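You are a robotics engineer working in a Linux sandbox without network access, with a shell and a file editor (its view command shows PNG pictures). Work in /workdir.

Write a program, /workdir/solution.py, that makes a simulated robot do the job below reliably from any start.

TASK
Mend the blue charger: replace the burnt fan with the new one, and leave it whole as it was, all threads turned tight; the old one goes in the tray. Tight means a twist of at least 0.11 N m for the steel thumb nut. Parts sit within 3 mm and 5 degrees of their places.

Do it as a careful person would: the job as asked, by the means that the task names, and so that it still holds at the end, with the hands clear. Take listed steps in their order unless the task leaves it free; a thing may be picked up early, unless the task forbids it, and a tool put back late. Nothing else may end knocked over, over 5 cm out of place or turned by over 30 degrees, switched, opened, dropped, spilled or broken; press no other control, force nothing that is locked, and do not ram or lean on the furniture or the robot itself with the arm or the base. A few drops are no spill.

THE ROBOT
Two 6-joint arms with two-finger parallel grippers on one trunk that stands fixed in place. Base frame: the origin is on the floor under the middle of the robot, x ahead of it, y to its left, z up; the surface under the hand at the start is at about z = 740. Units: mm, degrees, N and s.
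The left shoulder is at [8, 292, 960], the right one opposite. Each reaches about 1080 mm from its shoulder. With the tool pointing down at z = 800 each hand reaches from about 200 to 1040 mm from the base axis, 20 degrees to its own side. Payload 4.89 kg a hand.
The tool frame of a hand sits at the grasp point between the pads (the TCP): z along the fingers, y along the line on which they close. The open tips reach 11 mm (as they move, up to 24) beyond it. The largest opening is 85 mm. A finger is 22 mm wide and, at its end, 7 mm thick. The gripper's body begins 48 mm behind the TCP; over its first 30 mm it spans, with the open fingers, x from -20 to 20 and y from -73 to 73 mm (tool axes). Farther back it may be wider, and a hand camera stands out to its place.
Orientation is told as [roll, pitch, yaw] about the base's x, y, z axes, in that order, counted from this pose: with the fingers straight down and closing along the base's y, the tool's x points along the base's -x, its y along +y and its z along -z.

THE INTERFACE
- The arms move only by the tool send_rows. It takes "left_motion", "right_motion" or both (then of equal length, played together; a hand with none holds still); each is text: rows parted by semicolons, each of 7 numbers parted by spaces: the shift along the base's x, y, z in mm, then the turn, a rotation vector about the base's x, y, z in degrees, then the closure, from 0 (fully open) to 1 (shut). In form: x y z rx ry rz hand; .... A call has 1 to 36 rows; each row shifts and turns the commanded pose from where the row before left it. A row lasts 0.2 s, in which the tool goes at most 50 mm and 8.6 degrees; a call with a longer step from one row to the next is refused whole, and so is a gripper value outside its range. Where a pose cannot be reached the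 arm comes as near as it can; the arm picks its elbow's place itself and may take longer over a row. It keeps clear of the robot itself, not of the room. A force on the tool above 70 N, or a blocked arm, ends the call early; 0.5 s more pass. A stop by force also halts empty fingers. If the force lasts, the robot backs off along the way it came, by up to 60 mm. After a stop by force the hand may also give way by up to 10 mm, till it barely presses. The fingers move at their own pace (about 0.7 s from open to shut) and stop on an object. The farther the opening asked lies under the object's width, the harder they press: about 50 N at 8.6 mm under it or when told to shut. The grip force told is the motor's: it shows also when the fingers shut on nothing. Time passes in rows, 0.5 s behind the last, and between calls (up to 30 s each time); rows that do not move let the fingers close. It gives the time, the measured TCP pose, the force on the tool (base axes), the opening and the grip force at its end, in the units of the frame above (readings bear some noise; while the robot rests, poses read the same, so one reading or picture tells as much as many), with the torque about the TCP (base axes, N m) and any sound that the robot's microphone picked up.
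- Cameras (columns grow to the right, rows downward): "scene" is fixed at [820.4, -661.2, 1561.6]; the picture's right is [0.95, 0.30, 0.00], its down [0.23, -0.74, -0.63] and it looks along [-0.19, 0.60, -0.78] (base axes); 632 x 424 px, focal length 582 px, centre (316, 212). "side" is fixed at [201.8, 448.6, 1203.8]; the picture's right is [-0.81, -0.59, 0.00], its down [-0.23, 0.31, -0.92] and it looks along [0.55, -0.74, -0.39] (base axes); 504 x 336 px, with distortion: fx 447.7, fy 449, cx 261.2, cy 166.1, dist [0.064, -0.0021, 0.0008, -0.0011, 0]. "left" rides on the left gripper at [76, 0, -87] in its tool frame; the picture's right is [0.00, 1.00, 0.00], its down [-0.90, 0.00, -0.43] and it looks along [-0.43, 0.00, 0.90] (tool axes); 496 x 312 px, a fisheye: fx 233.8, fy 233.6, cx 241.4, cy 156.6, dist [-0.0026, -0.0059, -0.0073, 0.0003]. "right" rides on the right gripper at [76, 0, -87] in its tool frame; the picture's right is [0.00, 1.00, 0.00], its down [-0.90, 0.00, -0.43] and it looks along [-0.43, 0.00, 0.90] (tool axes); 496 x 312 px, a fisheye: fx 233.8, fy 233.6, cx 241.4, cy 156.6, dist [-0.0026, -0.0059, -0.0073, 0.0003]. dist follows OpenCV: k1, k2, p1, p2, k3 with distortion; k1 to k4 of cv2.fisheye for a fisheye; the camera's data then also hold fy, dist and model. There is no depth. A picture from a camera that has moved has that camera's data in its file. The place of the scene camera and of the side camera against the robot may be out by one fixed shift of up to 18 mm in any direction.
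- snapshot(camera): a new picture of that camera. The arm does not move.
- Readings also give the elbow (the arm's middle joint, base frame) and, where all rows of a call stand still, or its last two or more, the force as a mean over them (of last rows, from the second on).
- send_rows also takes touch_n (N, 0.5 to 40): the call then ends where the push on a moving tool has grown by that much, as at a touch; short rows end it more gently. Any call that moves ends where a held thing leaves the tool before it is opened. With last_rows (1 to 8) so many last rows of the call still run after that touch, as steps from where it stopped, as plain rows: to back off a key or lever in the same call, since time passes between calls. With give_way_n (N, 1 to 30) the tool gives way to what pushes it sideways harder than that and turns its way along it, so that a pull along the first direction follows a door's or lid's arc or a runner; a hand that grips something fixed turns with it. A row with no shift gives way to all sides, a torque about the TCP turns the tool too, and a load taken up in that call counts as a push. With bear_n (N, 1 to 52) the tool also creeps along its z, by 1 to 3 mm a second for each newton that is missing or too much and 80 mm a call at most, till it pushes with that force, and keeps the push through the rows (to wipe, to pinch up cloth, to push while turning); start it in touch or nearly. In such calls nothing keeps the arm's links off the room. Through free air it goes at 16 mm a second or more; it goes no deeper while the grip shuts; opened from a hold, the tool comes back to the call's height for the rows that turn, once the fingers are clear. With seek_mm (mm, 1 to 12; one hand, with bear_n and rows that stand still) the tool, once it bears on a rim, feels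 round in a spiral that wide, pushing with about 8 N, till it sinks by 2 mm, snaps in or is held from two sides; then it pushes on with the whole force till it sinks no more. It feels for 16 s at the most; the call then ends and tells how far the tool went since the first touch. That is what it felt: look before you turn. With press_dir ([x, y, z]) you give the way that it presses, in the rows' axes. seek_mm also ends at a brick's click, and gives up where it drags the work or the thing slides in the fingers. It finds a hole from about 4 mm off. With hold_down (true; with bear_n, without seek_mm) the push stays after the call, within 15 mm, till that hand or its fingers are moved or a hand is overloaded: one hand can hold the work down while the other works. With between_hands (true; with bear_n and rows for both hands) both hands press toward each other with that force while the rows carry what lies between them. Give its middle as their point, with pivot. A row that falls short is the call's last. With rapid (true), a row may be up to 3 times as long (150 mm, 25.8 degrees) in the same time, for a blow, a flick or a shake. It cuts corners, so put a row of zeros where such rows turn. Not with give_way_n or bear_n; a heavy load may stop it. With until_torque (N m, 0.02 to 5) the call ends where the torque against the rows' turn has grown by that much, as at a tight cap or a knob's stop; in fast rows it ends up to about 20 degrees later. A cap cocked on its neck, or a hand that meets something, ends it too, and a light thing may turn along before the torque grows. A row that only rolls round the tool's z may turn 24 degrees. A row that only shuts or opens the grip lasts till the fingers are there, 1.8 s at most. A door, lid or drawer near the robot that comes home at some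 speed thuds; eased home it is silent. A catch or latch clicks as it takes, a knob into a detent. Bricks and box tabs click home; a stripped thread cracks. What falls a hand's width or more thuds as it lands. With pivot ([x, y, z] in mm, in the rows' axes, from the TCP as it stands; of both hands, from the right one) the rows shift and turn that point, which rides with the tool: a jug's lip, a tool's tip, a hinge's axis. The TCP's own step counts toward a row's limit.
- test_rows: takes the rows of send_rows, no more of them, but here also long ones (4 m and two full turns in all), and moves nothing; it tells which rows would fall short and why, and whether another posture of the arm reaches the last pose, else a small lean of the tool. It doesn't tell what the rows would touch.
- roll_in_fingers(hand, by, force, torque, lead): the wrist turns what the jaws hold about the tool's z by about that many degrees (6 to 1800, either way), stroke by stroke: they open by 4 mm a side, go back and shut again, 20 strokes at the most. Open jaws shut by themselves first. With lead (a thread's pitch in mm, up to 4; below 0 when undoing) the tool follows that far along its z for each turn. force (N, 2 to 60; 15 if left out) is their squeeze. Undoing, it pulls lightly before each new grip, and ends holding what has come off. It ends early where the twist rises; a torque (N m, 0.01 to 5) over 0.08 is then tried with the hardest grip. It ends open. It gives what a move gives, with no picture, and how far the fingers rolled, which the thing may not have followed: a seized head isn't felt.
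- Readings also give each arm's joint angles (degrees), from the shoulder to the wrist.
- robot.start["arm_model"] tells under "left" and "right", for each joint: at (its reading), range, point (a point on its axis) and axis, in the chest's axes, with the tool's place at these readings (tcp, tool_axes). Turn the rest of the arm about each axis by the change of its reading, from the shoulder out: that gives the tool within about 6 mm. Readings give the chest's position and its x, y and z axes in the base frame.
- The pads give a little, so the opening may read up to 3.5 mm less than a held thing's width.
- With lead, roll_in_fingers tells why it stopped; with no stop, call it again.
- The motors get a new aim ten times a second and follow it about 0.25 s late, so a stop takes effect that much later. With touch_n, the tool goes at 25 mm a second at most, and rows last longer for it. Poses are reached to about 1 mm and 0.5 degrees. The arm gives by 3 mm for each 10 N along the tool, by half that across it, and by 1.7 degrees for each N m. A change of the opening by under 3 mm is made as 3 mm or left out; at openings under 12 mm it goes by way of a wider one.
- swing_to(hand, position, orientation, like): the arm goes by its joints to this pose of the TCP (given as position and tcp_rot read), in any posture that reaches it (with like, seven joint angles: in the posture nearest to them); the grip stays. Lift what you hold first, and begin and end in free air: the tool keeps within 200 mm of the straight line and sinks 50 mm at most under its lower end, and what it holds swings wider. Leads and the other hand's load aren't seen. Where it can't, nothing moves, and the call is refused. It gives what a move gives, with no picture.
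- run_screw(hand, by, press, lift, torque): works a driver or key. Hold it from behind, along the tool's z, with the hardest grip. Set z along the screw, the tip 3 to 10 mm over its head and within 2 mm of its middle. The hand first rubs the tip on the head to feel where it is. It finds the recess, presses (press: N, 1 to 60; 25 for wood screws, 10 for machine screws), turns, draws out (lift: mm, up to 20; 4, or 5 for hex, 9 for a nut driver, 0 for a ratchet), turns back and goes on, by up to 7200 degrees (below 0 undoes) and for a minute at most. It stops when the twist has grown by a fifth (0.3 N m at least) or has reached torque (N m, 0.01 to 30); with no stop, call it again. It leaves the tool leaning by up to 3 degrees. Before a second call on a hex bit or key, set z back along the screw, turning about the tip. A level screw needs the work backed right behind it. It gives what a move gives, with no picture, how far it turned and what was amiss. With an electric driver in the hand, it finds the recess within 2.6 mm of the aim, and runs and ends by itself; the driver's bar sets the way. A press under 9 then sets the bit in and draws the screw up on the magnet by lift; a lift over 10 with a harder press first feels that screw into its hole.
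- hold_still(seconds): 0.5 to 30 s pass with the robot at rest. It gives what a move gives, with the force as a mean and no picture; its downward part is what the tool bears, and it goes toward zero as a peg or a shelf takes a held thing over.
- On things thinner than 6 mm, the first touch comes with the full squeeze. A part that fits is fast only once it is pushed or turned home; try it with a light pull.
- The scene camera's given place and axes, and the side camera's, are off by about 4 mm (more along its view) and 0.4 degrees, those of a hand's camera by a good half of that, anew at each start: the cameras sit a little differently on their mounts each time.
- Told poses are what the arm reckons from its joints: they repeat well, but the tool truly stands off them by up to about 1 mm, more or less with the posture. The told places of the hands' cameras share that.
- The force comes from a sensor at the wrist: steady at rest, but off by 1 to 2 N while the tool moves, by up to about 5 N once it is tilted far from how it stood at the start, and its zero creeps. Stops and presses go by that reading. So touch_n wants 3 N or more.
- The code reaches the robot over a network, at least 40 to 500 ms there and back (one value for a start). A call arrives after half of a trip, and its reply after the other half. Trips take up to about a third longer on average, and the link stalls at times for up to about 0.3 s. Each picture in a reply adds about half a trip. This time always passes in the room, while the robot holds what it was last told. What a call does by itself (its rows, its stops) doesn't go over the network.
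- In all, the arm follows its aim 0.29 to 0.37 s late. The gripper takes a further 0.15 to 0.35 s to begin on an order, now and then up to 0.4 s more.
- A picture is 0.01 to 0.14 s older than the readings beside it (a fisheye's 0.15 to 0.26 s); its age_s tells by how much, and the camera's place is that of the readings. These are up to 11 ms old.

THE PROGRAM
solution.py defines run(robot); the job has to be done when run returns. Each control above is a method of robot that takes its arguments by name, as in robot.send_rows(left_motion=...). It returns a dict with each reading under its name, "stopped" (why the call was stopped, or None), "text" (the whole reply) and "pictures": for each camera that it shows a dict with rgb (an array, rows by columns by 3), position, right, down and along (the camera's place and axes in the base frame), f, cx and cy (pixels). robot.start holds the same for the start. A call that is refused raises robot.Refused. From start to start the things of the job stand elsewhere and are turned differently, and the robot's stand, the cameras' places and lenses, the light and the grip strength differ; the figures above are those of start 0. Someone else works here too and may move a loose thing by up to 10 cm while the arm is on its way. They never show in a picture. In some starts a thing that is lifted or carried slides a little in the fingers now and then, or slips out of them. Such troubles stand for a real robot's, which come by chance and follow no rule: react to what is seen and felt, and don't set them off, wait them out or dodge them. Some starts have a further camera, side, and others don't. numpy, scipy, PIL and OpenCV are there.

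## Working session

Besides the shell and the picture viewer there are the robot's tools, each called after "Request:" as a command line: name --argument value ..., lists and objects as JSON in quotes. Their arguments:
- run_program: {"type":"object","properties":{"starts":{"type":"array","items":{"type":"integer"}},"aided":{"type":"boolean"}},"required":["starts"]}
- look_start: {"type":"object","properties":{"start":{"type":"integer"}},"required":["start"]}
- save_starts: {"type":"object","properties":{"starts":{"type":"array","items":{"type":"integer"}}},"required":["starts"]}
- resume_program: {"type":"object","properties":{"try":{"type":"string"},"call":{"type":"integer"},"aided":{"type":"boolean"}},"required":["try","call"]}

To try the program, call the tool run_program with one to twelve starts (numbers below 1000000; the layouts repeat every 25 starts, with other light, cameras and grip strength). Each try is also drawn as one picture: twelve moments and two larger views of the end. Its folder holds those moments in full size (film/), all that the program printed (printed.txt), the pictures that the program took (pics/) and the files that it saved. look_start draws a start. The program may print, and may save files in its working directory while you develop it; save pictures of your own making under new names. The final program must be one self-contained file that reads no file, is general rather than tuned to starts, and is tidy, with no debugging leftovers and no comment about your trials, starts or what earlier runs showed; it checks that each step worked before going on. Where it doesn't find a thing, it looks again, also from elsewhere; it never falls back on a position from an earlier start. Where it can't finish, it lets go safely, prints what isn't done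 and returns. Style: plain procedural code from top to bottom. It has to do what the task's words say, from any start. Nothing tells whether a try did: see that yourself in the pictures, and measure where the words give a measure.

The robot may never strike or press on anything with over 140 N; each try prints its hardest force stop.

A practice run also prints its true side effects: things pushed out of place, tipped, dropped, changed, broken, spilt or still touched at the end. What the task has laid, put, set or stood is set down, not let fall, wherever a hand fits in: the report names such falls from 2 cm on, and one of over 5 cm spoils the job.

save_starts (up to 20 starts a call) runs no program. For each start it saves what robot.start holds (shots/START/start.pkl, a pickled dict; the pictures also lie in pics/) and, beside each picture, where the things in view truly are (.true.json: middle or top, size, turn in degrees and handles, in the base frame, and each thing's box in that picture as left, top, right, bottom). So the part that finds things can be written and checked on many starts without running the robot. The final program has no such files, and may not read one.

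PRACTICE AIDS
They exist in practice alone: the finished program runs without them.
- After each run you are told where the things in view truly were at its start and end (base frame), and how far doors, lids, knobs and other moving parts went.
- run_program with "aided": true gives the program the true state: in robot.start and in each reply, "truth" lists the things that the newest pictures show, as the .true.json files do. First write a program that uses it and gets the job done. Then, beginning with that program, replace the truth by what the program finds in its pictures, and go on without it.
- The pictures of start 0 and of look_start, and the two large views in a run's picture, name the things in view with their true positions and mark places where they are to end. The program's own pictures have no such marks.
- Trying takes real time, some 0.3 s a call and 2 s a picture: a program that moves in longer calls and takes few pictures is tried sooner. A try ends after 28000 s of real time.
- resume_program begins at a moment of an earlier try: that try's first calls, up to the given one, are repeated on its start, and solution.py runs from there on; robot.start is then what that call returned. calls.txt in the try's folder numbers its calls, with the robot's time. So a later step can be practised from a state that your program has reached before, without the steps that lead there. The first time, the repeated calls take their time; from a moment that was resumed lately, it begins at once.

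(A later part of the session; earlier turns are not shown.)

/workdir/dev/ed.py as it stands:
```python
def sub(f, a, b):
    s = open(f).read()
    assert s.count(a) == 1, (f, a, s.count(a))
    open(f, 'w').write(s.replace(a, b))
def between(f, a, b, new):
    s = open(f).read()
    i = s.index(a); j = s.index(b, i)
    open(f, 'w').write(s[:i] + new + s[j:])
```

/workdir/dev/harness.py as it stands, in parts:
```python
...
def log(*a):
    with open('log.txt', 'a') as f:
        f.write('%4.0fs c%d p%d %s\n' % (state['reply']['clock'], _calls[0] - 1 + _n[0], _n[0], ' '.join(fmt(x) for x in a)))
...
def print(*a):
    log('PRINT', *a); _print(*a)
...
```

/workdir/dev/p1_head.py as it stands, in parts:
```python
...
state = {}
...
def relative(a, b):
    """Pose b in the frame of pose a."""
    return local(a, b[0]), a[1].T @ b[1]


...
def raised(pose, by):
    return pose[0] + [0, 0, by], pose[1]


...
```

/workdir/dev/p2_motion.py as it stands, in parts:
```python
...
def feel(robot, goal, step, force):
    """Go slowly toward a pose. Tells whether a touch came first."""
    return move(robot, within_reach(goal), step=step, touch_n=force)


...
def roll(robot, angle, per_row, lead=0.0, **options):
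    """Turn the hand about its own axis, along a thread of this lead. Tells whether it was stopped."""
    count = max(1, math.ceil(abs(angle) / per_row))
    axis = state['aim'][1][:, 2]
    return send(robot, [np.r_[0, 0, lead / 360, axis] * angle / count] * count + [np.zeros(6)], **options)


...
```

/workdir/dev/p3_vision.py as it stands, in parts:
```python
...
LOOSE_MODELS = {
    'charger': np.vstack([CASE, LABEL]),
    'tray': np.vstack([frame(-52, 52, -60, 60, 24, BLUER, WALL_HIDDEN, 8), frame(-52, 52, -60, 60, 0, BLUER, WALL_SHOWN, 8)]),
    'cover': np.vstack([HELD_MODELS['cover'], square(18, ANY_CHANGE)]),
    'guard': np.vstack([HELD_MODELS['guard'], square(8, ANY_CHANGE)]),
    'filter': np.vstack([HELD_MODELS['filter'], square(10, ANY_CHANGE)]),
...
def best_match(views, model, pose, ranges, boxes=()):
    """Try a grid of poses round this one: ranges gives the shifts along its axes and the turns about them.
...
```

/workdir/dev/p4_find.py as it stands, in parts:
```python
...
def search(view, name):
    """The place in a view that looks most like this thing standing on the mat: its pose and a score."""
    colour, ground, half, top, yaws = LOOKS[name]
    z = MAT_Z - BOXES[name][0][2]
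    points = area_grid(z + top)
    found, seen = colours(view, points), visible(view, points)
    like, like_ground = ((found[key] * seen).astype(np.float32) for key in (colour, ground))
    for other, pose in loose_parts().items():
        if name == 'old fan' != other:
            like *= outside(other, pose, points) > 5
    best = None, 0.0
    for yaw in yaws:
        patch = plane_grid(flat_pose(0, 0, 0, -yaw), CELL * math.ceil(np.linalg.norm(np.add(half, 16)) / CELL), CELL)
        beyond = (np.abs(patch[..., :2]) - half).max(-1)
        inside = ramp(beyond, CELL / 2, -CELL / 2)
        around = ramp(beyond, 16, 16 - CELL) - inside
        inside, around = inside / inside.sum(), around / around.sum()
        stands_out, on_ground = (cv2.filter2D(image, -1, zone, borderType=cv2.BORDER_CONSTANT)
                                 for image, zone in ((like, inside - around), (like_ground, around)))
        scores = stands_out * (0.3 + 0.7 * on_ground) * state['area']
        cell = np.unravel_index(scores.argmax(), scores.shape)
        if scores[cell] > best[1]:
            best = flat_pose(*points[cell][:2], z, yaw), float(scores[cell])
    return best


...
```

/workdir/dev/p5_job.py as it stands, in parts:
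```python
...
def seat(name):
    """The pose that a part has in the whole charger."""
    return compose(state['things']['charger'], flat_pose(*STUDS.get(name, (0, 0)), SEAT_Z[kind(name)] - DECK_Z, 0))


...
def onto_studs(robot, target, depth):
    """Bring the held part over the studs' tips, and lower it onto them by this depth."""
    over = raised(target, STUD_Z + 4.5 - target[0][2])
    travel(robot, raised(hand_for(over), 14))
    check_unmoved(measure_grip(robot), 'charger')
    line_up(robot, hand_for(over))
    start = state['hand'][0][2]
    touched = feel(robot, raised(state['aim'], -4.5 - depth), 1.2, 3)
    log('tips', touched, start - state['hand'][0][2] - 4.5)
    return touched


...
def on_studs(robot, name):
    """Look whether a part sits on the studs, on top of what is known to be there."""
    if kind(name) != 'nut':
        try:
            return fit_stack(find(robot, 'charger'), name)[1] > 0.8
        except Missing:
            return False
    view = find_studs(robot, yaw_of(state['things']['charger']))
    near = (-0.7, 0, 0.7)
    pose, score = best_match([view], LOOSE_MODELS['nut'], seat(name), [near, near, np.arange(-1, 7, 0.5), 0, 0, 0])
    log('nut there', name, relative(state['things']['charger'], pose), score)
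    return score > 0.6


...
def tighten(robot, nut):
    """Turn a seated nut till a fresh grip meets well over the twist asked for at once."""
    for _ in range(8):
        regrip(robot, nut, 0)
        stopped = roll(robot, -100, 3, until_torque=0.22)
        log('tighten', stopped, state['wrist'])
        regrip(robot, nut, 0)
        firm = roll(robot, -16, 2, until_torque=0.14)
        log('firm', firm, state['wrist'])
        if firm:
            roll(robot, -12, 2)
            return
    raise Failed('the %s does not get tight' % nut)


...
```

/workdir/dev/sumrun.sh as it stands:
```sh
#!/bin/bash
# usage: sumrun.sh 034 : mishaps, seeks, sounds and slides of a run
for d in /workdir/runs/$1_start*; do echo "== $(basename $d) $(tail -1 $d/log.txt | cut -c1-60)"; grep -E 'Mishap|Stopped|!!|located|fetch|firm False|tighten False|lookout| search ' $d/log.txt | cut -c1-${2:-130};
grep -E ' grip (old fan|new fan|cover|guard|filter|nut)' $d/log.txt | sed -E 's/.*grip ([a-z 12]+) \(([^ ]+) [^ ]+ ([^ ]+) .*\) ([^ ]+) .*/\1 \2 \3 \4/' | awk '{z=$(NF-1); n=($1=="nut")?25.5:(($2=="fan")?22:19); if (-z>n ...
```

Request:
run_program --starts '[501,503,514,517,521,522,523]'

```text
start 501: the program ran to its end; ended at 1075 s after 511 calls; force stops 0; side effects: none; picture: runs/046_start501/film.png
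truly, at the start (base frame, mm): blue charger middle [657.0, -105.0, 795.0], turned -97.0 degrees; new fan middle [596.0, -268.0, 754.0], turned 53.0 degrees; white dust filter middle [657.0, -105.0, 828.0], turned -97.0 degrees; grey finger guard middle [657.0, -105.0, 837.0], turned -97.0 degrees; steel thumb nut middle [636.0, -77.0, 848.0], turned -97.0 degrees; steel thumb nut middle [679.0, -133.0, 848.0], turned -97.0 degrees; burnt fan middle [657.0, -109.0, 810.0], turned -97.0 degrees; tray top [659.0, 90.0, 746.0], turned -90.0 degrees; silver finned converter middle [644.0, 211.0, 752.0], turned 3.0 degrees; brown return box right front ear middle [556.0, 300.0, 741.0], turned to -0.0 degrees (shut 90.0, open 0.0); brown return box right side middle [626.0, 300.0, 741.0], turned to 0.0 degrees (shut 90.0, open 0.0); tray middle [659.0, 90.0, 754.0], turned -90.0 degrees; brown return box right back ear middle [693.0, 300.0, 741.0], turned to 0.0 degrees (shut 90.0, open 0.0); brown return box inner wall middle [513.0, 400.0, 741.0], turned to 0.0 degrees (shut 90.0, open 0.0); brown return box wall top middle [535.0, 400.0, 741.0], turned to -0.0 degrees (shut 90.0, open 0.0); brown return box front wall middle [557.0, 400.0, 741.0], turned to -0.0 degrees (shut 90.0, open 0.0)
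truly, at the end (base frame, mm): blue charger middle [656.0, -105.0, 795.0], turned -98.0 degrees; new fan middle [656.0, -110.0, 810.0], turned -97.0 degrees; white dust filter middle [656.0, -105.0, 828.0], turned -98.0 degrees; grey finger guard middle [656.0, -105.0, 837.0], turned -98.0 degrees; steel thumb nut middle [635.0, -77.0, 848.0], turned 52.0 degrees; steel thumb nut middle [678.0, -133.0, 848.0], turned -42.0 degrees; burnt fan middle [659.0, 91.0, 758.0], turned -90.0 degrees; tray top [659.0, 90.0, 746.0], turned -90.0 degrees; tray middle [659.0, 90.0, 754.0], turned -90.0 degrees; silver finned converter middle [644.0, 211.0, 752.0], turned 3.0 degrees; brown return box inner wall middle [513.0, 400.0, 741.0], turned to 0.0 degrees (shut 90.0, open 0.0); brown return box left front ear middle [556.0, 501.0, 741.0], turned to -0.0 degrees (shut 90.0, open 0.0); brown return box wall top middle [535.0, 400.0, 741.0], turned to -0.0 degrees (shut 90.0, open 0.0); brown return box front wall middle [557.0, 400.0, 741.0], turned to -0.0 degrees (shut 90.0, open 0.0); brown return box right side middle [626.0, 300.0, 741.0], turned to 0.0 degrees (shut 90.0, open 0.0); brown return box right back ear middle [693.0, 300.0, 741.0], turned to 0.0 degrees (shut 90.0, open 0.0)
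truly, parts that move: brown return box right front ear turns from 90 (shut) to 0 (open) degrees: -0 at the start, -0 to -0 on the way, -0 at the end; brown return box right side turns from 90 (shut) to 0 (open) degrees: 0 at the start, 0 to 0 on the way, 0 at the end; brown return box right back ear turns from 90 (shut) to 0 (open) degrees: 0 at the start, 0 to 0 on the way, 0 at the end; brown return box inner wall turns from 90 (shut) to 0 (open) degrees: 0 at the start, 0 to 0 on the way, 0 at the end; brown return box wall top turns from 90 (shut) to 0 (open) degrees: -0 at the start, -0 to -0 on the way, -0 at the end; brown return box front wall turns from 90 (shut) to 0 (open) degrees: -0 at the start, -0 to -0 on the way, -0 at the end; brown return box left front ear turns from 90 (shut) to 0 (open) degrees: -0 at the start, -0 to -0 on the way, -0 at the end; brown return box left side turns from 90 (shut) to 0 (open) degrees: 0 at the start, 0 to 0 on the way, 0 at the end
Mishap: the nut 1 has moved.
Done: the new fan is in, both nuts are tight and the burnt fan is in the tray.

start 503: the program ran to its end; ended at 905 s after 390 calls; force stops 0; side effects: none; picture: runs/046_start503/film.png
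truly, at the start (base frame, mm): blue charger middle [738.0, -36.0, 795.0], turned -63.0 degrees; new fan middle [802.0, -218.0, 754.0], turned -68.0 degrees; white dust filter middle [738.0, -36.0, 828.0], turned -63.0 degrees; grey finger guard middle [738.0, -36.0, 837.0], turned -63.0 degrees; steel thumb nut middle [704.0, -25.0, 848.0], turned -63.0 degrees; steel thumb nut middle [771.0, -47.0, 848.0], turned -63.0 degrees; burnt fan middle [740.0, -40.0, 810.0], turned -63.0 degrees; tray top [810.0, 140.0, 746.0], turned -90.0 degrees; silver finned converter middle [794.0, 260.0, 752.0], turned 3.0 degrees; brown return box right front ear middle [707.0, 350.0, 741.0], turned to -0.0 degrees (shut 90.0, open 0.0); tray middle [810.0, 140.0, 754.0], turned -90.0 degrees; brown return box right side middle [776.0, 349.0, 741.0], turned to 0.0 degrees (shut 90.0, open 0.0); brown return box inner wall middle [663.0, 450.0, 741.0], turned to 0.0 degrees (shut 90.0, open 0.0); brown return box wall top middle [685.0, 450.0, 741.0], turned to -0.0 degrees (shut 90.0, open 0.0); brown return box front wall middle [708.0, 450.0, 741.0], turned to -0.0 degrees (shut 90.0, open 0.0); brown return box right back ear middle [843.0, 350.0, 741.0], turned to 0.0 degrees (shut 90.0, open 0.0)
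truly, at the end (base frame, mm): blue charger middle [737.0, -36.0, 795.0], turned -63.0 degrees; new fan middle [740.0, -40.0, 810.0], turned -63.0 degrees; white dust filter middle [738.0, -36.0, 828.0], turned -63.0 degrees; grey finger guard middle [738.0, -36.0, 837.0], turned -63.0 degrees; steel thumb nut middle [704.0, -25.0, 848.0], turned 91.0 degrees; steel thumb nut middle [771.0, -47.0, 848.0], turned -130.0 degrees; burnt fan middle [809.0, 140.0, 758.0], turned -91.0 degrees; tray top [809.0, 140.0, 746.0], turned -90.0 degrees; tray middle [809.0, 140.0, 754.0], turned -90.0 degrees; silver finned converter middle [794.0, 260.0, 752.0], turned 3.0 degrees; fan leaflet middle [1086.0, -28.0, 874.0], turned -105.0 degrees; brown return box right side middle [776.0, 349.0, 741.0], turned to 0.0 degrees (shut 90.0, open 0.0); brown return box right back ear middle [843.0, 350.0, 741.0], turned to 0.0 degrees (shut 90.0, open 0.0); brown return box right front ear middle [707.0, 350.0, 741.0], turned to -0.0 degrees (shut 90.0, open 0.0); brown return box right lid wing middle [909.0, 360.0, 741.0], turned to 0.0 degrees (shut 90.0, open 0.0); brown return box inner wall middle [663.0, 450.0, 741.0], turned to 0.0 degrees (shut 90.0, open 0.0)
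truly, parts that move: brown return box right front ear turns from 90 (shut) to 0 (open) degrees: -0 at the start, -0 to -0 on the way, -0 at the end; brown return box right side turns from 90 (shut) to 0 (open) degrees: 0 at the start, 0 to 0 on the way, 0 at the end; brown return box inner wall turns from 90 (shut) to 0 (open) degrees: 0 at the start, 0 to 0 on the way, 0 at the end; brown return box wall top turns from 90 (shut) to 0 (open) degrees: -0 at the start, -0 to -0 on the way, -0 at the end; brown return box front wall turns from 90 (shut) to 0 (open) degrees: -0 at the start, -0 to -0 on the way, -0 at the end; brown return box right back ear turns from 90 (shut) to 0 (open) degrees: 0 at the start, 0 to 0 on the way, 0 at the end; brown return box left front ear turns from 90 (shut) to 0 (open) degrees: -0 at the start, -0 to -0 on the way, -0 at the end; brown return box right lid wing turns from 90 (shut) to 0 (open) degrees: 0 at the start, 0 to 0 on the way, 0 at the end
Mishap: the nut 2 slipped out of the fingers.
Done: the new fan is in, both nuts are tight and the burnt fan is in the tray.

start 514: the program ran to its end; ended at 847 s after 378 calls; force stops 0; side effects: none; picture: runs/046_start514/film.png
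truly, at the start (base frame, mm): blue charger middle [680.0, -178.0, 795.0], turned -108.0 degrees; new fan middle [664.0, -337.0, 754.0], turned -68.0 degrees; white dust filter middle [680.0, -178.0, 828.0], turned -108.0 degrees; grey finger guard middle [680.0, -178.0, 837.0], turned -108.0 degrees; steel thumb nut middle [663.0, -147.0, 848.0], turned -108.0 degrees; steel thumb nut middle [696.0, -209.0, 848.0], turned -108.0 degrees; burnt fan middle [678.0, -182.0, 810.0], turned -108.0 degrees; tray top [709.0, 40.0, 746.0], turned -90.0 degrees; silver finned converter middle [694.0, 161.0, 752.0], turned 3.0 degrees; brown return box right front ear middle [607.0, 250.0, 741.0], turned to -0.0 degrees (shut 90.0, open 0.0); tray middle [709.0, 40.0, 754.0], turned -90.0 degrees; brown return box right side middle [676.0, 250.0, 741.0], turned to 0.0 degrees (shut 90.0, open 0.0); brown return box inner wall middle [563.0, 350.0, 741.0], turned to 0.0 degrees (shut 90.0, open 0.0); brown return box wall top middle [585.0, 350.0, 741.0], turned to -0.0 degrees (shut 90.0, open 0.0); brown return box front wall middle [607.0, 350.0, 741.0], turned to -0.0 degrees (shut 90.0, open 0.0); brown return box right back ear middle [743.0, 250.0, 741.0], turned to 0.0 degrees (shut 90.0, open 0.0)
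truly, at the end (base frame, mm): blue charger middle [680.0, -179.0, 795.0], turned -108.0 degrees; new fan middle [678.0, -183.0, 810.0], turned -108.0 degrees; white dust filter middle [679.0, -179.0, 828.0], turned -108.0 degrees; grey finger guard middle [679.0, -179.0, 837.0], turned -108.0 degrees; steel thumb nut middle [664.0, -147.0, 848.0], turned 169.0 degrees; steel thumb nut middle [696.0, -210.0, 848.0], turned -16.0 degrees; burnt fan middle [710.0, 40.0, 758.0], turned -89.0 degrees; tray top [709.0, 40.0, 746.0], turned -90.0 degrees; tray middle [709.0, 40.0, 754.0], turned -90.0 degrees; silver finned converter middle [694.0, 161.0, 752.0], turned 3.0 degrees; fan leaflet middle [949.0, -121.0, 874.0], turned -98.0 degrees; brown return box right side middle [676.0, 250.0, 741.0], turned to 0.0 degrees (shut 90.0, open 0.0); brown return box right back ear middle [743.0, 250.0, 741.0], turned to 0.0 degrees (shut 90.0, open 0.0); brown return box left front ear middle [606.0, 451.0, 741.0], turned to -0.0 degrees (shut 90.0, open 0.0); brown return box right front ear middle [607.0, 250.0, 741.0], turned to -0.0 degrees (shut 90.0, open 0.0); brown return box inner wall middle [563.0, 350.0, 741.0], turned to 0.0 degrees (shut 90.0, open 0.0)
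truly, parts that move: brown return box right front ear turns from 90 (shut) to 0 (open) degrees: -0 at the start, -0 to -0 on the way, -0 at the end; brown return box right side turns from 90 (shut) to 0 (open) degrees: 0 at the start, 0 to 0 on the way, 0 at the end; brown return box inner wall turns from 90 (shut) to 0 (open) degrees: 0 at the start, 0 to 0 on the way, 0 at the end; brown return box wall top turns from 90 (shut) to 0 (open) degrees: -0 at the start, -0 to -0 on the way, -0 at the end; brown return box front wall turns from 90 (shut) to 0 (open) degrees: -0 at the start, -0 to -0 on the way, -0 at the end; brown return box right back ear turns from 90 (shut) to 0 (open) degrees: 0 at the start, 0 to 0 on the way, 0 at the end; brown return box left front ear turns from 90 (shut) to 0 (open) degrees: -0 at the start, -0 to -0 on the way, -0 at the end; brown return box left side turns from 90 (shut) to 0 (open) degrees: 0 at the start, 0 to 0 on the way, 0 at the end
Done: the new fan is in, both nuts are tight and the burnt fan is in the tray.

start 517: the program ran to its end; ended at 1069 s after 547 calls; force stops 0; side effects: none; picture: runs/046_start517/film.png
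truly, at the start (base frame, mm): blue charger middle [878.0, -199.0, 795.0], turned -76.0 degrees; new fan middle [612.0, -269.0, 754.0], turned -110.0 degrees; white dust filter middle [878.0, -199.0, 828.0], turned -76.0 degrees; grey finger guard middle [878.0, -199.0, 837.0], turned -76.0 degrees; steel thumb nut middle [848.0, -180.0, 848.0], turned -76.0 degrees; steel thumb nut middle [908.0, -217.0, 848.0], turned -76.0 degrees; burnt fan middle [879.0, -203.0, 810.0], turned -76.0 degrees; tray top [691.0, -123.0, 746.0], turned 29.0 degrees; brown return box right front ear middle [657.0, 250.0, 741.0], turned to -0.0 degrees (shut 90.0, open 0.0); silver finned converter middle [744.0, 160.0, 752.0], turned 3.0 degrees; brown return box inner wall middle [613.0, 350.0, 741.0], turned to 0.0 degrees (shut 90.0, open 0.0); brown return box right side middle [726.0, 249.0, 741.0], turned to 0.0 degrees (shut 90.0, open 0.0); brown return box wall top middle [635.0, 350.0, 741.0], turned to -0.0 degrees (shut 90.0, open 0.0); brown return box front wall middle [658.0, 350.0, 741.0], turned to -0.0 degrees (shut 90.0, open 0.0); brown return box middle [726.0, 350.0, 741.0], turned -90.0 degrees; brown return box right back ear middle [793.0, 250.0, 741.0], turned to 0.0 degrees (shut 90.0, open 0.0)
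truly, at the end (base frame, mm): blue charger middle [878.0, -198.0, 795.0], turned -76.0 degrees; new fan middle [879.0, -203.0, 810.0], turned -76.0 degrees; white dust filter middle [878.0, -198.0, 828.0], turned -76.0 degrees; grey finger guard middle [878.0, -198.0, 837.0], turned -76.0 degrees; steel thumb nut middle [847.0, -180.0, 848.0], turned 136.0 degrees; steel thumb nut middle [908.0, -217.0, 848.0], turned -169.0 degrees; burnt fan middle [692.0, -123.0, 758.0], turned 29.0 degrees; tray top [691.0, -123.0, 746.0], turned 29.0 degrees; tray middle [691.0, -123.0, 754.0], turned 29.0 degrees; brown return box inner wall middle [613.0, 350.0, 741.0], turned to 0.0 degrees (shut 90.0, open 0.0); brown return box left front ear middle [657.0, 450.0, 741.0], turned to -0.0 degrees (shut 90.0, open 0.0); brown return box wall top middle [635.0, 350.0, 741.0], turned to -0.0 degrees (shut 90.0, open 0.0); silver finned converter middle [744.0, 160.0, 752.0], turned 3.0 degrees; fan leaflet middle [1092.0, -114.0, 874.0], turned -97.0 degrees; brown return box front wall middle [658.0, 350.0, 741.0], turned to -0.0 degrees (shut 90.0, open 0.0); brown return box left side middle [726.0, 451.0, 741.0], turned to 0.0 degrees (shut 90.0, open 0.0)
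truly, parts that move: brown return box right front ear turns from 90 (shut) to 0 (open) degrees: -0 at the start, -0 to -0 on the way, -0 at the end; brown return box inner wall turns from 90 (shut) to 0 (open) degrees: 0 at the start, 0 to 0 on the way, 0 at the end; brown return box right side turns from 90 (shut) to 0 (open) degrees: 0 at the start, 0 to 0 on the way, 0 at the end; brown return box wall top turns from 90 (shut) to 0 (open) degrees: -0 at the start, -0 to -0 on the way, -0 at the end; brown return box front wall turns from 90 (shut) to 0 (open) degrees: -0 at the start, -0 to -0 on the way, -0 at the end; brown return box right back ear turns from 90 (shut) to 0 (open) degrees: 0 at the start, 0 to 0 on the way, 0 at the end; brown return box left front ear turns from 90 (shut) to 0 (open) degrees: -0 at the start, -0 to -0 on the way, -0 at the end; brown return box left side turns from 90 (shut) to 0 (open) degrees: 0 at the start, 0 to 0 on the way, 0 at the end
Mishap: the nut 2 does not sit right in the fingers.
Mishap: the nut 2 slipped out of the fingers.
Done: the new fan is in, both nuts are tight and the burnt fan is in the tray.

start 521: the program ran to its end; ended at 888 s after 396 calls; force stops 0; side effects: none; picture: runs/046_start521/film.png
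truly, at the start (base frame, mm): blue charger middle [743.0, -95.0, 795.0], turned -134.0 degrees; new fan middle [735.0, -263.0, 754.0], turned 131.0 degrees; white dust filter middle [743.0, -95.0, 828.0], turned -134.0 degrees; grey finger guard middle [743.0, -95.0, 837.0], turned -134.0 degrees; steel thumb nut middle [742.0, -60.0, 848.0], turned -134.0 degrees; steel thumb nut middle [743.0, -130.0, 848.0], turned -134.0 degrees; burnt fan middle [739.0, -98.0, 810.0], turned -134.0 degrees; tray top [710.0, 90.0, 746.0], turned -90.0 degrees; silver finned converter middle [694.0, 210.0, 752.0], turned 3.0 degrees; brown return box right front ear middle [607.0, 300.0, 741.0], turned to -0.0 degrees (shut 90.0, open 0.0); brown return box right side middle [676.0, 299.0, 741.0], turned to 0.0 degrees (shut 90.0, open 0.0); tray middle [710.0, 90.0, 754.0], turned -90.0 degrees; brown return box right back ear middle [743.0, 300.0, 741.0], turned to 0.0 degrees (shut 90.0, open 0.0); brown return box front wall middle [608.0, 400.0, 741.0], turned to -0.0 degrees (shut 90.0, open 0.0); brown return box middle [676.0, 400.0, 741.0], turned -90.0 degrees; brown return box right lid wing middle [809.0, 310.0, 741.0], turned to 0.0 degrees (shut 90.0, open 0.0)
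truly, at the end (base frame, mm): blue charger middle [742.0, -95.0, 795.0], turned -134.0 degrees; new fan middle [740.0, -98.0, 810.0], turned -134.0 degrees; white dust filter middle [742.0, -96.0, 828.0], turned -134.0 degrees; grey finger guard middle [742.0, -96.0, 837.0], turned -134.0 degrees; steel thumb nut middle [741.0, -60.0, 848.0], turned 118.0 degrees; steel thumb nut middle [743.0, -130.0, 848.0], turned -41.0 degrees; burnt fan middle [710.0, 90.0, 758.0], turned -90.0 degrees; tray top [710.0, 90.0, 746.0], turned -90.0 degrees; tray middle [710.0, 90.0, 754.0], turned -90.0 degrees; silver finned converter middle [694.0, 210.0, 752.0], turned 3.0 degrees; brown return box inner wall middle [563.0, 400.0, 741.0], turned to 0.0 degrees (shut 90.0, open 0.0); brown return box right side middle [676.0, 299.0, 741.0], turned to 0.0 degrees (shut 90.0, open 0.0); brown return box right back ear middle [743.0, 300.0, 741.0], turned to 0.0 degrees (shut 90.0, open 0.0); brown return box wall top middle [585.0, 400.0, 741.0], turned to -0.0 degrees (shut 90.0, open 0.0); brown return box left front ear middle [607.0, 500.0, 741.0], turned to -0.0 degrees (shut 90.0, open 0.0); brown return box right front ear middle [607.0, 300.0, 741.0], turned to -0.0 degrees (shut 90.0, open 0.0)
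truly, parts that move: brown return box right front ear turns from 90 (shut) to 0 (open) degrees: -0 at the start, -0 to -0 on the way, -0 at the end; brown return box right side turns from 90 (shut) to 0 (open) degrees: 0 at the start, 0 to 0 on the way, 0 at the end; brown return box right back ear turns from 90 (shut) to 0 (open) degrees: 0 at the start, 0 to 0 on the way, 0 at the end; brown return box front wall turns from 90 (shut) to 0 (open) degrees: -0 at the start, -0 to -0 on the way, -0 at the end; brown return box right lid wing turns from 90 (shut) to 0 (open) degrees: 0 at the start, 0 to 0 on the way, 0 at the end; brown return box inner wall turns from 90 (shut) to 0 (open) degrees: 0 at the start, 0 to 0 on the way, 0 at the end; brown return box wall top turns from 90 (shut) to 0 (open) degrees: -0 at the start, -0 to -0 on the way, -0 at the end; brown return box left front ear turns from 90 (shut) to 0 (open) degrees: -0 at the start, -0 to -0 on the way, -0 at the end
Mishap: the new fan slipped out of the fingers.
Done: the new fan is in, both nuts are tight and the burnt fan is in the tray.

start 522: the program ran to its end; ended at 701 s after 360 calls; force stops 0; side effects: none; picture: runs/046_start522/film.png
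truly, at the start (base frame, mm): blue charger middle [643.0, -126.0, 795.0], turned -94.0 degrees; new fan middle [774.0, -151.0, 754.0], turned 99.0 degrees; white dust filter middle [643.0, -126.0, 828.0], turned -94.0 degrees; grey finger guard middle [643.0, -126.0, 837.0], turned -94.0 degrees; steel thumb nut middle [620.0, -99.0, 848.0], turned -94.0 degrees; steel thumb nut middle [667.0, -153.0, 848.0], turned -94.0 degrees; burnt fan middle [643.0, -131.0, 810.0], turned -94.0 degrees; tray top [630.0, 99.0, 746.0], turned -101.0 degrees; tray middle [630.0, 99.0, 754.0], turned -101.0 degrees; silver finned converter middle [694.0, 310.0, 752.0], turned 3.0 degrees; three-legged ferrite core middle [705.0, -655.0, 769.0], turned -87.0 degrees
truly, at the end (base frame, mm): blue charger middle [643.0, -126.0, 795.0], turned -94.0 degrees; new fan middle [643.0, -130.0, 810.0], turned -94.0 degrees; white dust filter middle [643.0, -126.0, 828.0], turned -94.0 degrees; grey finger guard middle [643.0, -126.0, 837.0], turned -94.0 degrees; steel thumb nut middle [620.0, -100.0, 848.0], turned -178.0 degrees; steel thumb nut middle [667.0, -153.0, 848.0], turned 78.0 degrees; burnt fan middle [630.0, 99.0, 758.0], turned -101.0 degrees; tray top [630.0, 99.0, 746.0], turned -101.0 degrees; tray middle [630.0, 99.0, 754.0], turned -101.0 degrees; brown return box inner wall middle [563.0, 500.0, 741.0], turned to 0.0 degrees (shut 90.0, open 0.0); silver finned converter middle [694.0, 310.0, 752.0], turned 3.0 degrees; brown return box wall top middle [585.0, 500.0, 741.0], turned to -0.0 degrees (shut 90.0, open 0.0); brown return box front wall middle [608.0, 500.0, 741.0], turned to -0.0 degrees (shut 90.0, open 0.0); brown return box right front ear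 middle [607.0, 400.0, 741.0], turned to -0.0 degrees (shut 90.0, open 0.0); brown return box left front ear middle [607.0, 600.0, 741.0], turned to -0.0 degrees (shut 90.0, open 0.0); fan leaflet middle [983.0, 46.0, 874.0], turned -87.0 degrees
truly, parts that move: brown return box inner wall turns from 90 (shut) to 0 (open) degrees: 0 at the start, 0 to 0 on the way, 0 at the end; brown return box wall top turns from 90 (shut) to 0 (open) degrees: -0 at the start, -0 to -0 on the way, -0 at the end; brown return box front wall turns from 90 (shut) to 0 (open) degrees: -0 at the start, -0 to -0 on the way, -0 at the end; brown return box right front ear turns from 90 (shut) to 0 (open) degrees: -0 at the start, -0 to -0 on the way, -0 at the end; brown return box left front ear turns from 90 (shut) to 0 (open) degrees: -0 at the start, -0 to -0 on the way, -0 at the end; brown return box right side turns from 90 (shut) to 0 (open) degrees: 0 at the start, 0 to 0 on the way, 0 at the end; brown return box left side turns from 90 (shut) to 0 (open) degrees: 0 at the start, 0 to 0 on the way, 0 at the end; brown return box right back ear turns from 90 (shut) to 0 (open) degrees: 0 at the start, 0 to 0 on the way, 0 at the end
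Done: the new fan is in, both nuts are tight and the burnt fan is in the tray.

start 523: the program ran to its end; ended at 748 s after 396 calls; force stops 0; side effects: none; picture: runs/046_start523/film.png
truly, at the start (base frame, mm): blue charger middle [668.0, -177.0, 795.0], turned -77.0 degrees; new fan middle [795.0, -284.0, 754.0], turned -6.0 degrees; white dust filter middle [668.0, -177.0, 828.0], turned -77.0 degrees; grey finger guard middle [668.0, -177.0, 837.0], turned -77.0 degrees; steel thumb nut middle [638.0, -158.0, 848.0], turned -77.0 degrees; steel thumb nut middle [698.0, -196.0, 848.0], turned -77.0 degrees; burnt fan middle [669.0, -181.0, 810.0], turned -77.0 degrees; tray top [709.0, 40.0, 746.0], turned -90.0 degrees; tray middle [709.0, 40.0, 754.0], turned -90.0 degrees; silver finned converter middle [694.0, 161.0, 752.0], turned 3.0 degrees; brown return box right front ear middle [607.0, 250.0, 741.0], turned to -0.0 degrees (shut 90.0, open 0.0)
truly, at the end (base frame, mm): blue charger middle [667.0, -177.0, 795.0], turned -77.0 degrees; new fan middle [668.0, -181.0, 810.0], turned -77.0 degrees; white dust filter middle [666.0, -176.0, 828.0], turned -77.0 degrees; grey finger guard middle [666.0, -176.0, 837.0], turned -77.0 degrees; steel thumb nut middle [637.0, -158.0, 848.0], turned -168.0 degrees; steel thumb nut middle [697.0, -195.0, 848.0], turned -44.0 degrees; burnt fan middle [709.0, 39.0, 758.0], turned -90.0 degrees; tray top [709.0, 40.0, 746.0], turned -90.0 degrees; tray middle [709.0, 40.0, 754.0], turned -90.0 degrees; silver finned converter middle [694.0, 161.0, 752.0], turned 3.0 degrees; brown return box right side middle [676.0, 250.0, 741.0], turned to 0.0 degrees (shut 90.0, open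 0.0); brown return box right back ear middle [743.0, 250.0, 741.0], turned to 0.0 degrees (shut 90.0, open 0.0); brown return box left front ear middle [606.0, 451.0, 741.0], turned to -0.0 degrees (shut 90.0, open 0.0); fan leaflet middle [1029.0, -126.0, 874.0], turned -96.0 degrees; brown return box right front ear middle [607.0, 250.0, 741.0], turned to -0.0 degrees (shut 90.0, open 0.0); brown return box inner wall middle [563.0, 350.0, 741.0], turned to 0.0 degrees (shut 90.0, open 0.0)
truly, parts that move: brown return box right front ear turns from 90 (shut) to 0 (open) degrees: -0 at the start, -0 to -0 on the way, -0 at the end; brown return box left front ear turns from 90 (shut) to 0 (open) degrees: -0 at the start, -0 to -0 on the way, -0 at the end; brown return box inner wall turns from 90 (shut) to 0 (open) degrees: 0 at the start, 0 to 0 on the way, 0 at the end; brown return box wall top turns from 90 (shut) to 0 (open) degrees: -0 at the start, -0 to -0 on the way, -0 at the end; brown return box front wall turns from 90 (shut) to 0 (open) degrees: -0 at the start, -0 to -0 on the way, -0 at the end; brown return box left side turns from 90 (shut) to 0 (open) degrees: 0 at the start, 0 to 0 on the way, 0 at the end; brown return box left back ear turns from 90 (shut) to 0 (open) degrees: 0 at the start, 0 to 0 on the way, 0 at the end; brown return box right back ear turns from 90 (shut) to 0 (open) degrees: 0 at the start, 0 to 0 on the way, 0 at the end
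Done: the new fan is in, both nuts are tight and the burnt fan is in the tray.
```

```bash
cd /workdir/dev; ./sumrun.sh 046 210; grep -h "nut fit" /workdir/runs/046_*/log.txt
```

```text
== 046_start501 1070s c509 p88 PRINT Done: the new fan is in, both nuts are 
 501s c232 p42 PRINT Mishap: the nut 1 has moved.
 570s c276 p59 located nut 1 (504.3 -65.6 749.9 | 156.0) 90.00
 570s c276 p59 fetch nut 1 (497.4 -81.3 768.5 | 66.0) 20.00 (9.8 0.0 -23.3 | 90.0) (0, 62.0) 6.78 43.56
 679s c333 p76 located nut 1 (530.0 -180.5 742.0 | 0.0) 0.00
 814s c392 p80 tighten False 99.80
 829s c401 p80 firm False 16.10
 842s c405 p80 tighten False 100.20
 853s c411 p80 firm False 15.40
 867s c416 p80 tighten False 100.20
 878s c422 p80 firm False 15.90
1045s c493 p84 tighten False 99.90
== 046_start503  900s c388 p69 PRINT Done: the new fan is in, both nuts are 
 294s c110 p17 PRINT Mishap: the nut 2 slipped out of the fingers.
 375s c154 p34 located nut 2 (691.5 121.5 742.0 | 0.0) 0.00
 565s c248 p55 !! None stopped in row 2 (right hand): it sank and bears again, or is held from two sides; the commanded pose is now the measured one [738.4, -34.9, 846.4] [0.0, 0.3, 1.7] 60.00
slid[cover -1.4 -23.0 0.00] 
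== 046_start514  843s c376 p53 PRINT Done: the new fan is in, both nuts are 
== 046_start517 1065s c545 p104 PRINT Done: the new fan is in, both nuts are
 276s c112 p18 PRINT Mishap: the nut 2 does not sit right in the fingers.
 361s c161 p35 located nut 2 (745.6 1.2 749.9 | 144.0) 90.00
 361s c161 p35 fetch nut 2 (735.5 -12.7 768.5 | 54.0) 20.00 (9.8 0.0 -23.3 | 90.0) (0, 62.0) 6.78 24.81
 391s c175 p35 !! None stopped in row 5 (right hand): the held thing left the tool; the commanded pose is now the measured one [735.5, -13.2, 933.6] [0.0, -0.2, 0.6] 0.00
 391s c175 p35 PRINT Mishap: the nut 2 slipped out of the fingers.
 453s c219 p52 located nut 2 (742.0 5.5 749.9 | -0.0) 90.00
 453s c219 p52 fetch nut 2 (742.0 22.7 768.5 | -90.0) 20.00 (9.8 0.0 -23.3 | 90.0) (0, 62.0) 6.78 57.85
 552s c278 p69 located nut 2 (659.5 0.0 742.0 | 0.0) 0.00
slid[nut 2 -0.0 -35.6 0.00] 
== 046_start521  884s c394 p64 PRINT Done: the new fan is in, both nuts are 
 420s c176 p32 !! None stopped in row 5 (right hand): the held thing left the tool; the commanded pose is now the measured one [737.0, -266.3, 898.6] [-0.8, 0.1, -0.6] 0.00
 420s c176 p32 PRINT Mishap: the new fan slipped out of the fingers.
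 458s c201 p41 located new fan (737.7 -267.2 742.3 | 40.2) 0.47
slid[old fan 0.5 -25.8 0.00] slid[old fan 0.5 -26.0 0.00] 
== 046_start522  697s c358 p53 PRINT Done: the new fan is in, both nuts are 
 318s c152 p25 search tray (632.5 97.5 742.0 | 80.0) 0.68
 423s c219 p39 !! None stopped in row 2 (right hand): it sank and bears again, or is held from two sides; the commanded pose is now the measured one [643.5, -126.1, 842.0] [0.5, 0.5, 0.9] 60.10
== 046_start523  745s c394 p54 PRINT Done: the new fan is in, both nuts are 
 468s c252 p44 !! None stopped in row 2 (right hand): it sank and bears again, or is held from two sides; the commanded pose is now the measured one [637.3, -158.9, 871.1] [-0.1, -0.4, 0.8] 15.20
 633s c340 p49 !! None stopped in row 2 (right hand): it sank and bears again, or is held from two sides; the commanded pose is now the measured one [697.1, -195.8, 870.9] [-1.2, -1.2, 0.8] 15.20
slid[new fan -0.1 -28.7 0.00] 
 570s c276 p59 nut fit (504.3 -65.6 749.9 | -114.0) 90.00 0.92
 679s c333 p76 nut fit (530.0 -180.5 742.0 | 0.0) 0.00 1.01
 375s c154 p34 nut fit (691.5 121.5 742.0 | 0.0) 0.00 0.99
 361s c161 p35 nut fit (745.6 1.2 749.9 | -126.0) 90.00 0.91
 453s c219 p52 nut fit (742.0 5.5 749.9 | 90.0) 90.00 0.91
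 552s c278 p69 nut fit (659.5 0.0 742.0 | 0.0) 0.00 0.99
```

```bash
cd /workdir/dev; cat > mkfinal.sh <<'EOF'
#!/bin/bash
# the tidy program: no harness, no log lines
cd /workdir/dev; cat p1_head.py p2_motion.py p3_vision.py p4_find.py p4b_stray.py p5_job.py | grep -vE '^\s*log\(' > /tmp/final.py
python3 -m py_compile /tmp/final.py && python3 lint.py /tmp/final.py
EOF
chmod +x mkfinal.sh
cat > lint.py <<'EOF'
import ast,sys,builtins,re
src=open(sys.argv[1]).read(); tree=ast.parse(src)
loads={n.id for n in ast.walk(tree) if isinstance(n,ast.Name) and isinstance(n.ctx,ast.Load)}
top=set()
for n in tree.body:
    if isinstance(n,(ast.FunctionDef,ast.ClassDef)): top.add(n.name)
    elif isinstance(n,(ast.Import,ast.ImportFrom)): top|={(a.asname or a.name) for a in n.names}
    else: top|={m.id for m in ast.walk(n) if isinstance(m,ast.Name) and isinstance(m.ctx,ast.Store)}
print('unused top:',sorted(top-loads-{'run'}))
for f in tree.body:
    if isinstance(f,ast.FunctionDef):
        st={m.id for m in ast.walk(f) if isinstance(m,ast.Name) and isinstance(m.ctx,ast.Store)}|{a.arg for m in ast.walk(f) if isinstance(m,ast.arguments) for a in m.args+([m.kwarg] if m.kwarg else [])}
        st|={m.name for m in ast.walk(f) if isinstance(m,ast.FunctionDef) and m is not f}|{m.name for m in ast.walk(f) if isinstance(m,ast.ExceptHandler) and m.name}
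        ld={m.id for m in ast.walk(f) if isinstance(m,ast.Name) and isinstance(m.ctx,ast.Load)}
        if st-ld-{'_'}: print(f.name,'unused',st-ld-{'_'})
        if ld-st-top-set(dir(builtins)): print(f.name,'UNDEFINED',ld-st-top-set(dir(builtins)))
        if st&top: print(f.name,'shadows',st&top)
L=src.split('\n'); print(len(L),'lines; longest',max(map(len,L)),'over 125:',[i+1 for i,l in enumerate(L) if len(l)>125])
print('blank runs', [m.start() for m in re.finditer(r'\n{4,}',src)], 'one blank before section', len(re.findall(r'[^\n]\n\n# -----',src)))
EOF
./mkfinal.sh; grep -n "stroke\|tighten\|firm" /workdir/runs/046_start501/log.txt
```

```text
unused top: []
search shadows {'on_ground'}
onto_studs unused {'start'}
on_studs unused {'pose'}
tighten unused {'stopped'}
1702 lines; longest 134 over 125: [461, 489, 893, 991, 1360, 1416, 1700]
blank runs [39611] one blank before section 1
110: 726s c357 p80 stroke 329.80 False
111: 740s c362 p80 stroke 660.20 False
113: 762s c373 p80 stroke 991.30 False
114: 774s c377 p80 stroke 1321.60 False
115: 786s c381 p80 stroke 1652.20 False
116: 797s c385 p80 stroke 1800.10 True
117: 814s c392 p80 tighten False 99.80
118: 829s c401 p80 firm False 16.10
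119: 842s c405 p80 tighten False 100.20
120: 853s c411 p80 firm False 15.40
121: 867s c416 p80 tighten False 100.20
122: 878s c422 p80 firm False 15.90
123: 889s c426 p80 tighten True 45.70
124: 897s c431 p80 firm True 1.60
135: 948s c462 p84 stroke 330.00 False
136: 960s c466 p84 stroke 659.80 False
138: 977s c473 p84 stroke 989.50 False
139: 988s c477 p84 stroke 1319.50 False
140:1001s c481 p84 stroke 1649.30 False
141:1016s c485 p84 stroke 1979.50 False
142:1030s c489 p84 stroke 2153.80 True
143:1045s c493 p84 tighten False 99.90
144:1054s c498 p84 firm True 8.10
```

```bash
cd /workdir/dev; python3 - <<'EOF'
from ed import *
sub('p5_job.py', '''    start = state['hand'][0][2]
    touched = feel(robot, raised(state['aim'], -4.5 - depth), 1.2, 3)
    log('tips', touched, start - state['hand'][0][2] - 4.5)
    return touched
''', '''    return feel(robot, raised(state['aim'], -4.5 - depth), 1.2, 3)
''')
sub('p5_job.py', '''    pose, score = best_match([view], LOOSE_MODELS['nut'], seat(name), [near, near, np.arange(-1, 7, 0.5), 0, 0, 0])
    log('nut there', name, relative(state['things']['charger'], pose), score)
''', '''    _, score = best_match([view], LOOSE_MODELS['nut'], seat(name), [near, near, np.arange(-1, 7, 0.5), 0, 0, 0])
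    log('nut there', name, relative(state['things']['charger'], _), score)
''')
sub('p5_job.py', '''        stopped = roll(robot, -100, 3, until_torque=0.22)
        log('tighten', stopped, state['wrist'])
''', '''        roll(robot, -100, 3, until_torque=0.22)
        log('tighten', bool(state['reply']['stopped']), state['wrist'])
''')
sub('p4_find.py', '''        stands_out, on_ground = (cv2.filter2D(image, -1, zone, borderType=cv2.BORDER_CONSTANT)
                                 for image, zone in ((like, inside - around), (like_ground, around)))
        scores = stands_out * (0.3 + 0.7 * on_ground) * state['area']''', '''        stands_out, surrounded = (cv2.filter2D(image, -1, zone, borderType=cv2.BORDER_CONSTANT)
                                  for image, zone in ((like, inside - around), (like_ground, around)))
        scores = stands_out * (0.3 + 0.7 * surrounded) * state['area']''')
EOF
./mkfinal.sh; for n in $(python3 -c "
L=open('/tmp/final.py').read().split('\n'); print(*[i+1 for i,l in enumerate(L) if len(l)>120])"); do sed -n ${n}p /tmp/final.py | awk -v n=$n '{print n": "length($0)": "$0}'; done; tail -c 200 p4_find.py | cat -A | tail -4; head -3 p4_find.py | cat -A;  head -3 p3_vision.py | cat -A; tail -3 p2_motion.py | cat -A | cut -c1-50
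```

```text
unused top: []
1700 lines; longest 134 over 125: [461, 489, 893, 991, 1360, 1416, 1698]
blank runs [39614] one blank before section 1
247: 123:     lean *= math.degrees(math.atan2(np.linalg.norm(lean), start[1][:, 2] @ goal[1][:, 2])) / (np.linalg.norm(lean) + 1e-12)
461: 130:     rows = np.vstack([ring(0, 0, z, r + 1.15 * side, DARKER if side > 0 else BRIGHTER) for r in (11, 17, 23) for side in (-1, 1)])
489: 126:     'tray': np.vstack([frame(-52, 52, -60, 60, 24, BLUER, WALL_HIDDEN, 8), frame(-52, 52, -60, 60, 0, BLUER, WALL_SHOWN, 8)]),
593: 124:             slopes = np.column_stack([(misses(view, changed(change + 0.01 * e), matches) - miss) / 0.01 for e in np.eye(6)])
710: 122:     boxes = [(charger, (-31, -31, 0), (31, 31, SEAT_Z[name] + height(name) - DECK_Z - 1)) for name in state['stack'][-1:]]
711: 125:     return boxes + [(charger, np.r_[STUDS[nut], 43] - (8, 8, 0), np.r_[STUDS[nut], 56] + (8, 8, 0)) for nut in state['nuts']]
717: 123:     outline = [(11, side, -tip), (11, side + 8, -tip), (12, side + 12, 5), (15, side + 27, 30), (20, 73, 48), (20, 35, 48)]
759: 122:         pose, score = max((pose, score), best_match([view], model, turned(guess, 90), ranges), key=lambda match: match[1])
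882: 124:     spread = np.r_[2.5, 2.5, 4, 0.25, 0.25, 0.25, 50, 50, 50, 0.3, 0.3, 0.4, [0.3, 0.3, 0.3, 0.03, 0.03, 0.08] * len(views)]
893: 133:             miss = np.where(match[0][:, 2] > 20, misses(camera, nudged(guard, off), match), misses(camera, nudged(case, off), match))
897: 121:     x = least_squares(lambda x: np.r_[np.arcsinh(pixels_off(x) / 0.5), x / spread], np.zeros(len(spread)), max_nfev=12).x
969: 123:     holes += [(points[i], points[k], points[k] - (0, 0, 50)) for i, k in np.argwhere(np.triu(side) & high & high[:, None])]
973: 123:         yield (first + last) / 2, Rotation.align_vectors([normal, first - corner], [[0, 0, 50], [50, 0, 0]])[0].as_matrix()
991: 126:     flush, deep = (np.mean([abs(best_match([view], bars, face, [0, 0, z, 0, 0, 0])[1]) for view in views]) for z in (0, -7.5))
1013: 122:                 found.setdefault(name, compose(face, flat_pose(0, 0, -height(name), 0)) if is_top else pitched(face, 180))
1094: 124:             body, bore, face = (silhouette(view, pose, middle, shape) for shape in (NUT_SHAPE, [(2.25, end)], [(4.5, end)]))
1159: 122:     return max(clearance(within_reach(grip_on(name, pose, angle)), open_width(name), name) for angle in grip_angles(name))
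1229: 125:         pose, score = best_match([view], model, pose, [range(-8, 9), [-0.8, 0, 0.8], range(-16, 5), 0, range(-12, 13, 3), 0])
1360: 128:         tried = sum(apart(way[0], hand) < 12 and np.linalg.norm(turn_of(way[0][1] @ hand[1].T)) < 25 for hand in state['tried'])
1415: 122:     room, inland = (CELL * cv2.distanceTransform(zone.astype(np.uint8), cv2.DIST_L2, 5) for zone in (free, state['area']))
1416: 134:     from_hand, from_shoulder = (np.linalg.norm((points - point)[..., :2], axis=-1) for point in (state['hand'][0], state['shoulder']))
1424: 124:             choices.append((value + room_for_later(name, target) + merit(hand_for(target), open_width(name), name), target))
1689: 124:                  shoulder=start['chest position'] + np.array(start['arm_model']['right']['point'][0]) @ start['chest axes'])
1698: 127:         print('Stopped: %s. Not done: %s.' % (trouble, ', '.join(TASKS[name][1] for name in unfinished()) or 'the last check'))
            state['mount'], state['things']['charger'] = mount, charger$
            return$
    raise Failed('the pictures of the charger do not agree')$
$
$
# ---------------------------------------------------------------- colours$
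# How a thing looks from above: a patch of some colour on a ground of another, the patch's half sizes$
$
# ---------------------------------------------------------------- cameras$
$
    count = max(1, math.ceil(np.linalg.norm(shift)
    note(robot.send_rows(left_motion='; '.join(['%
$
```

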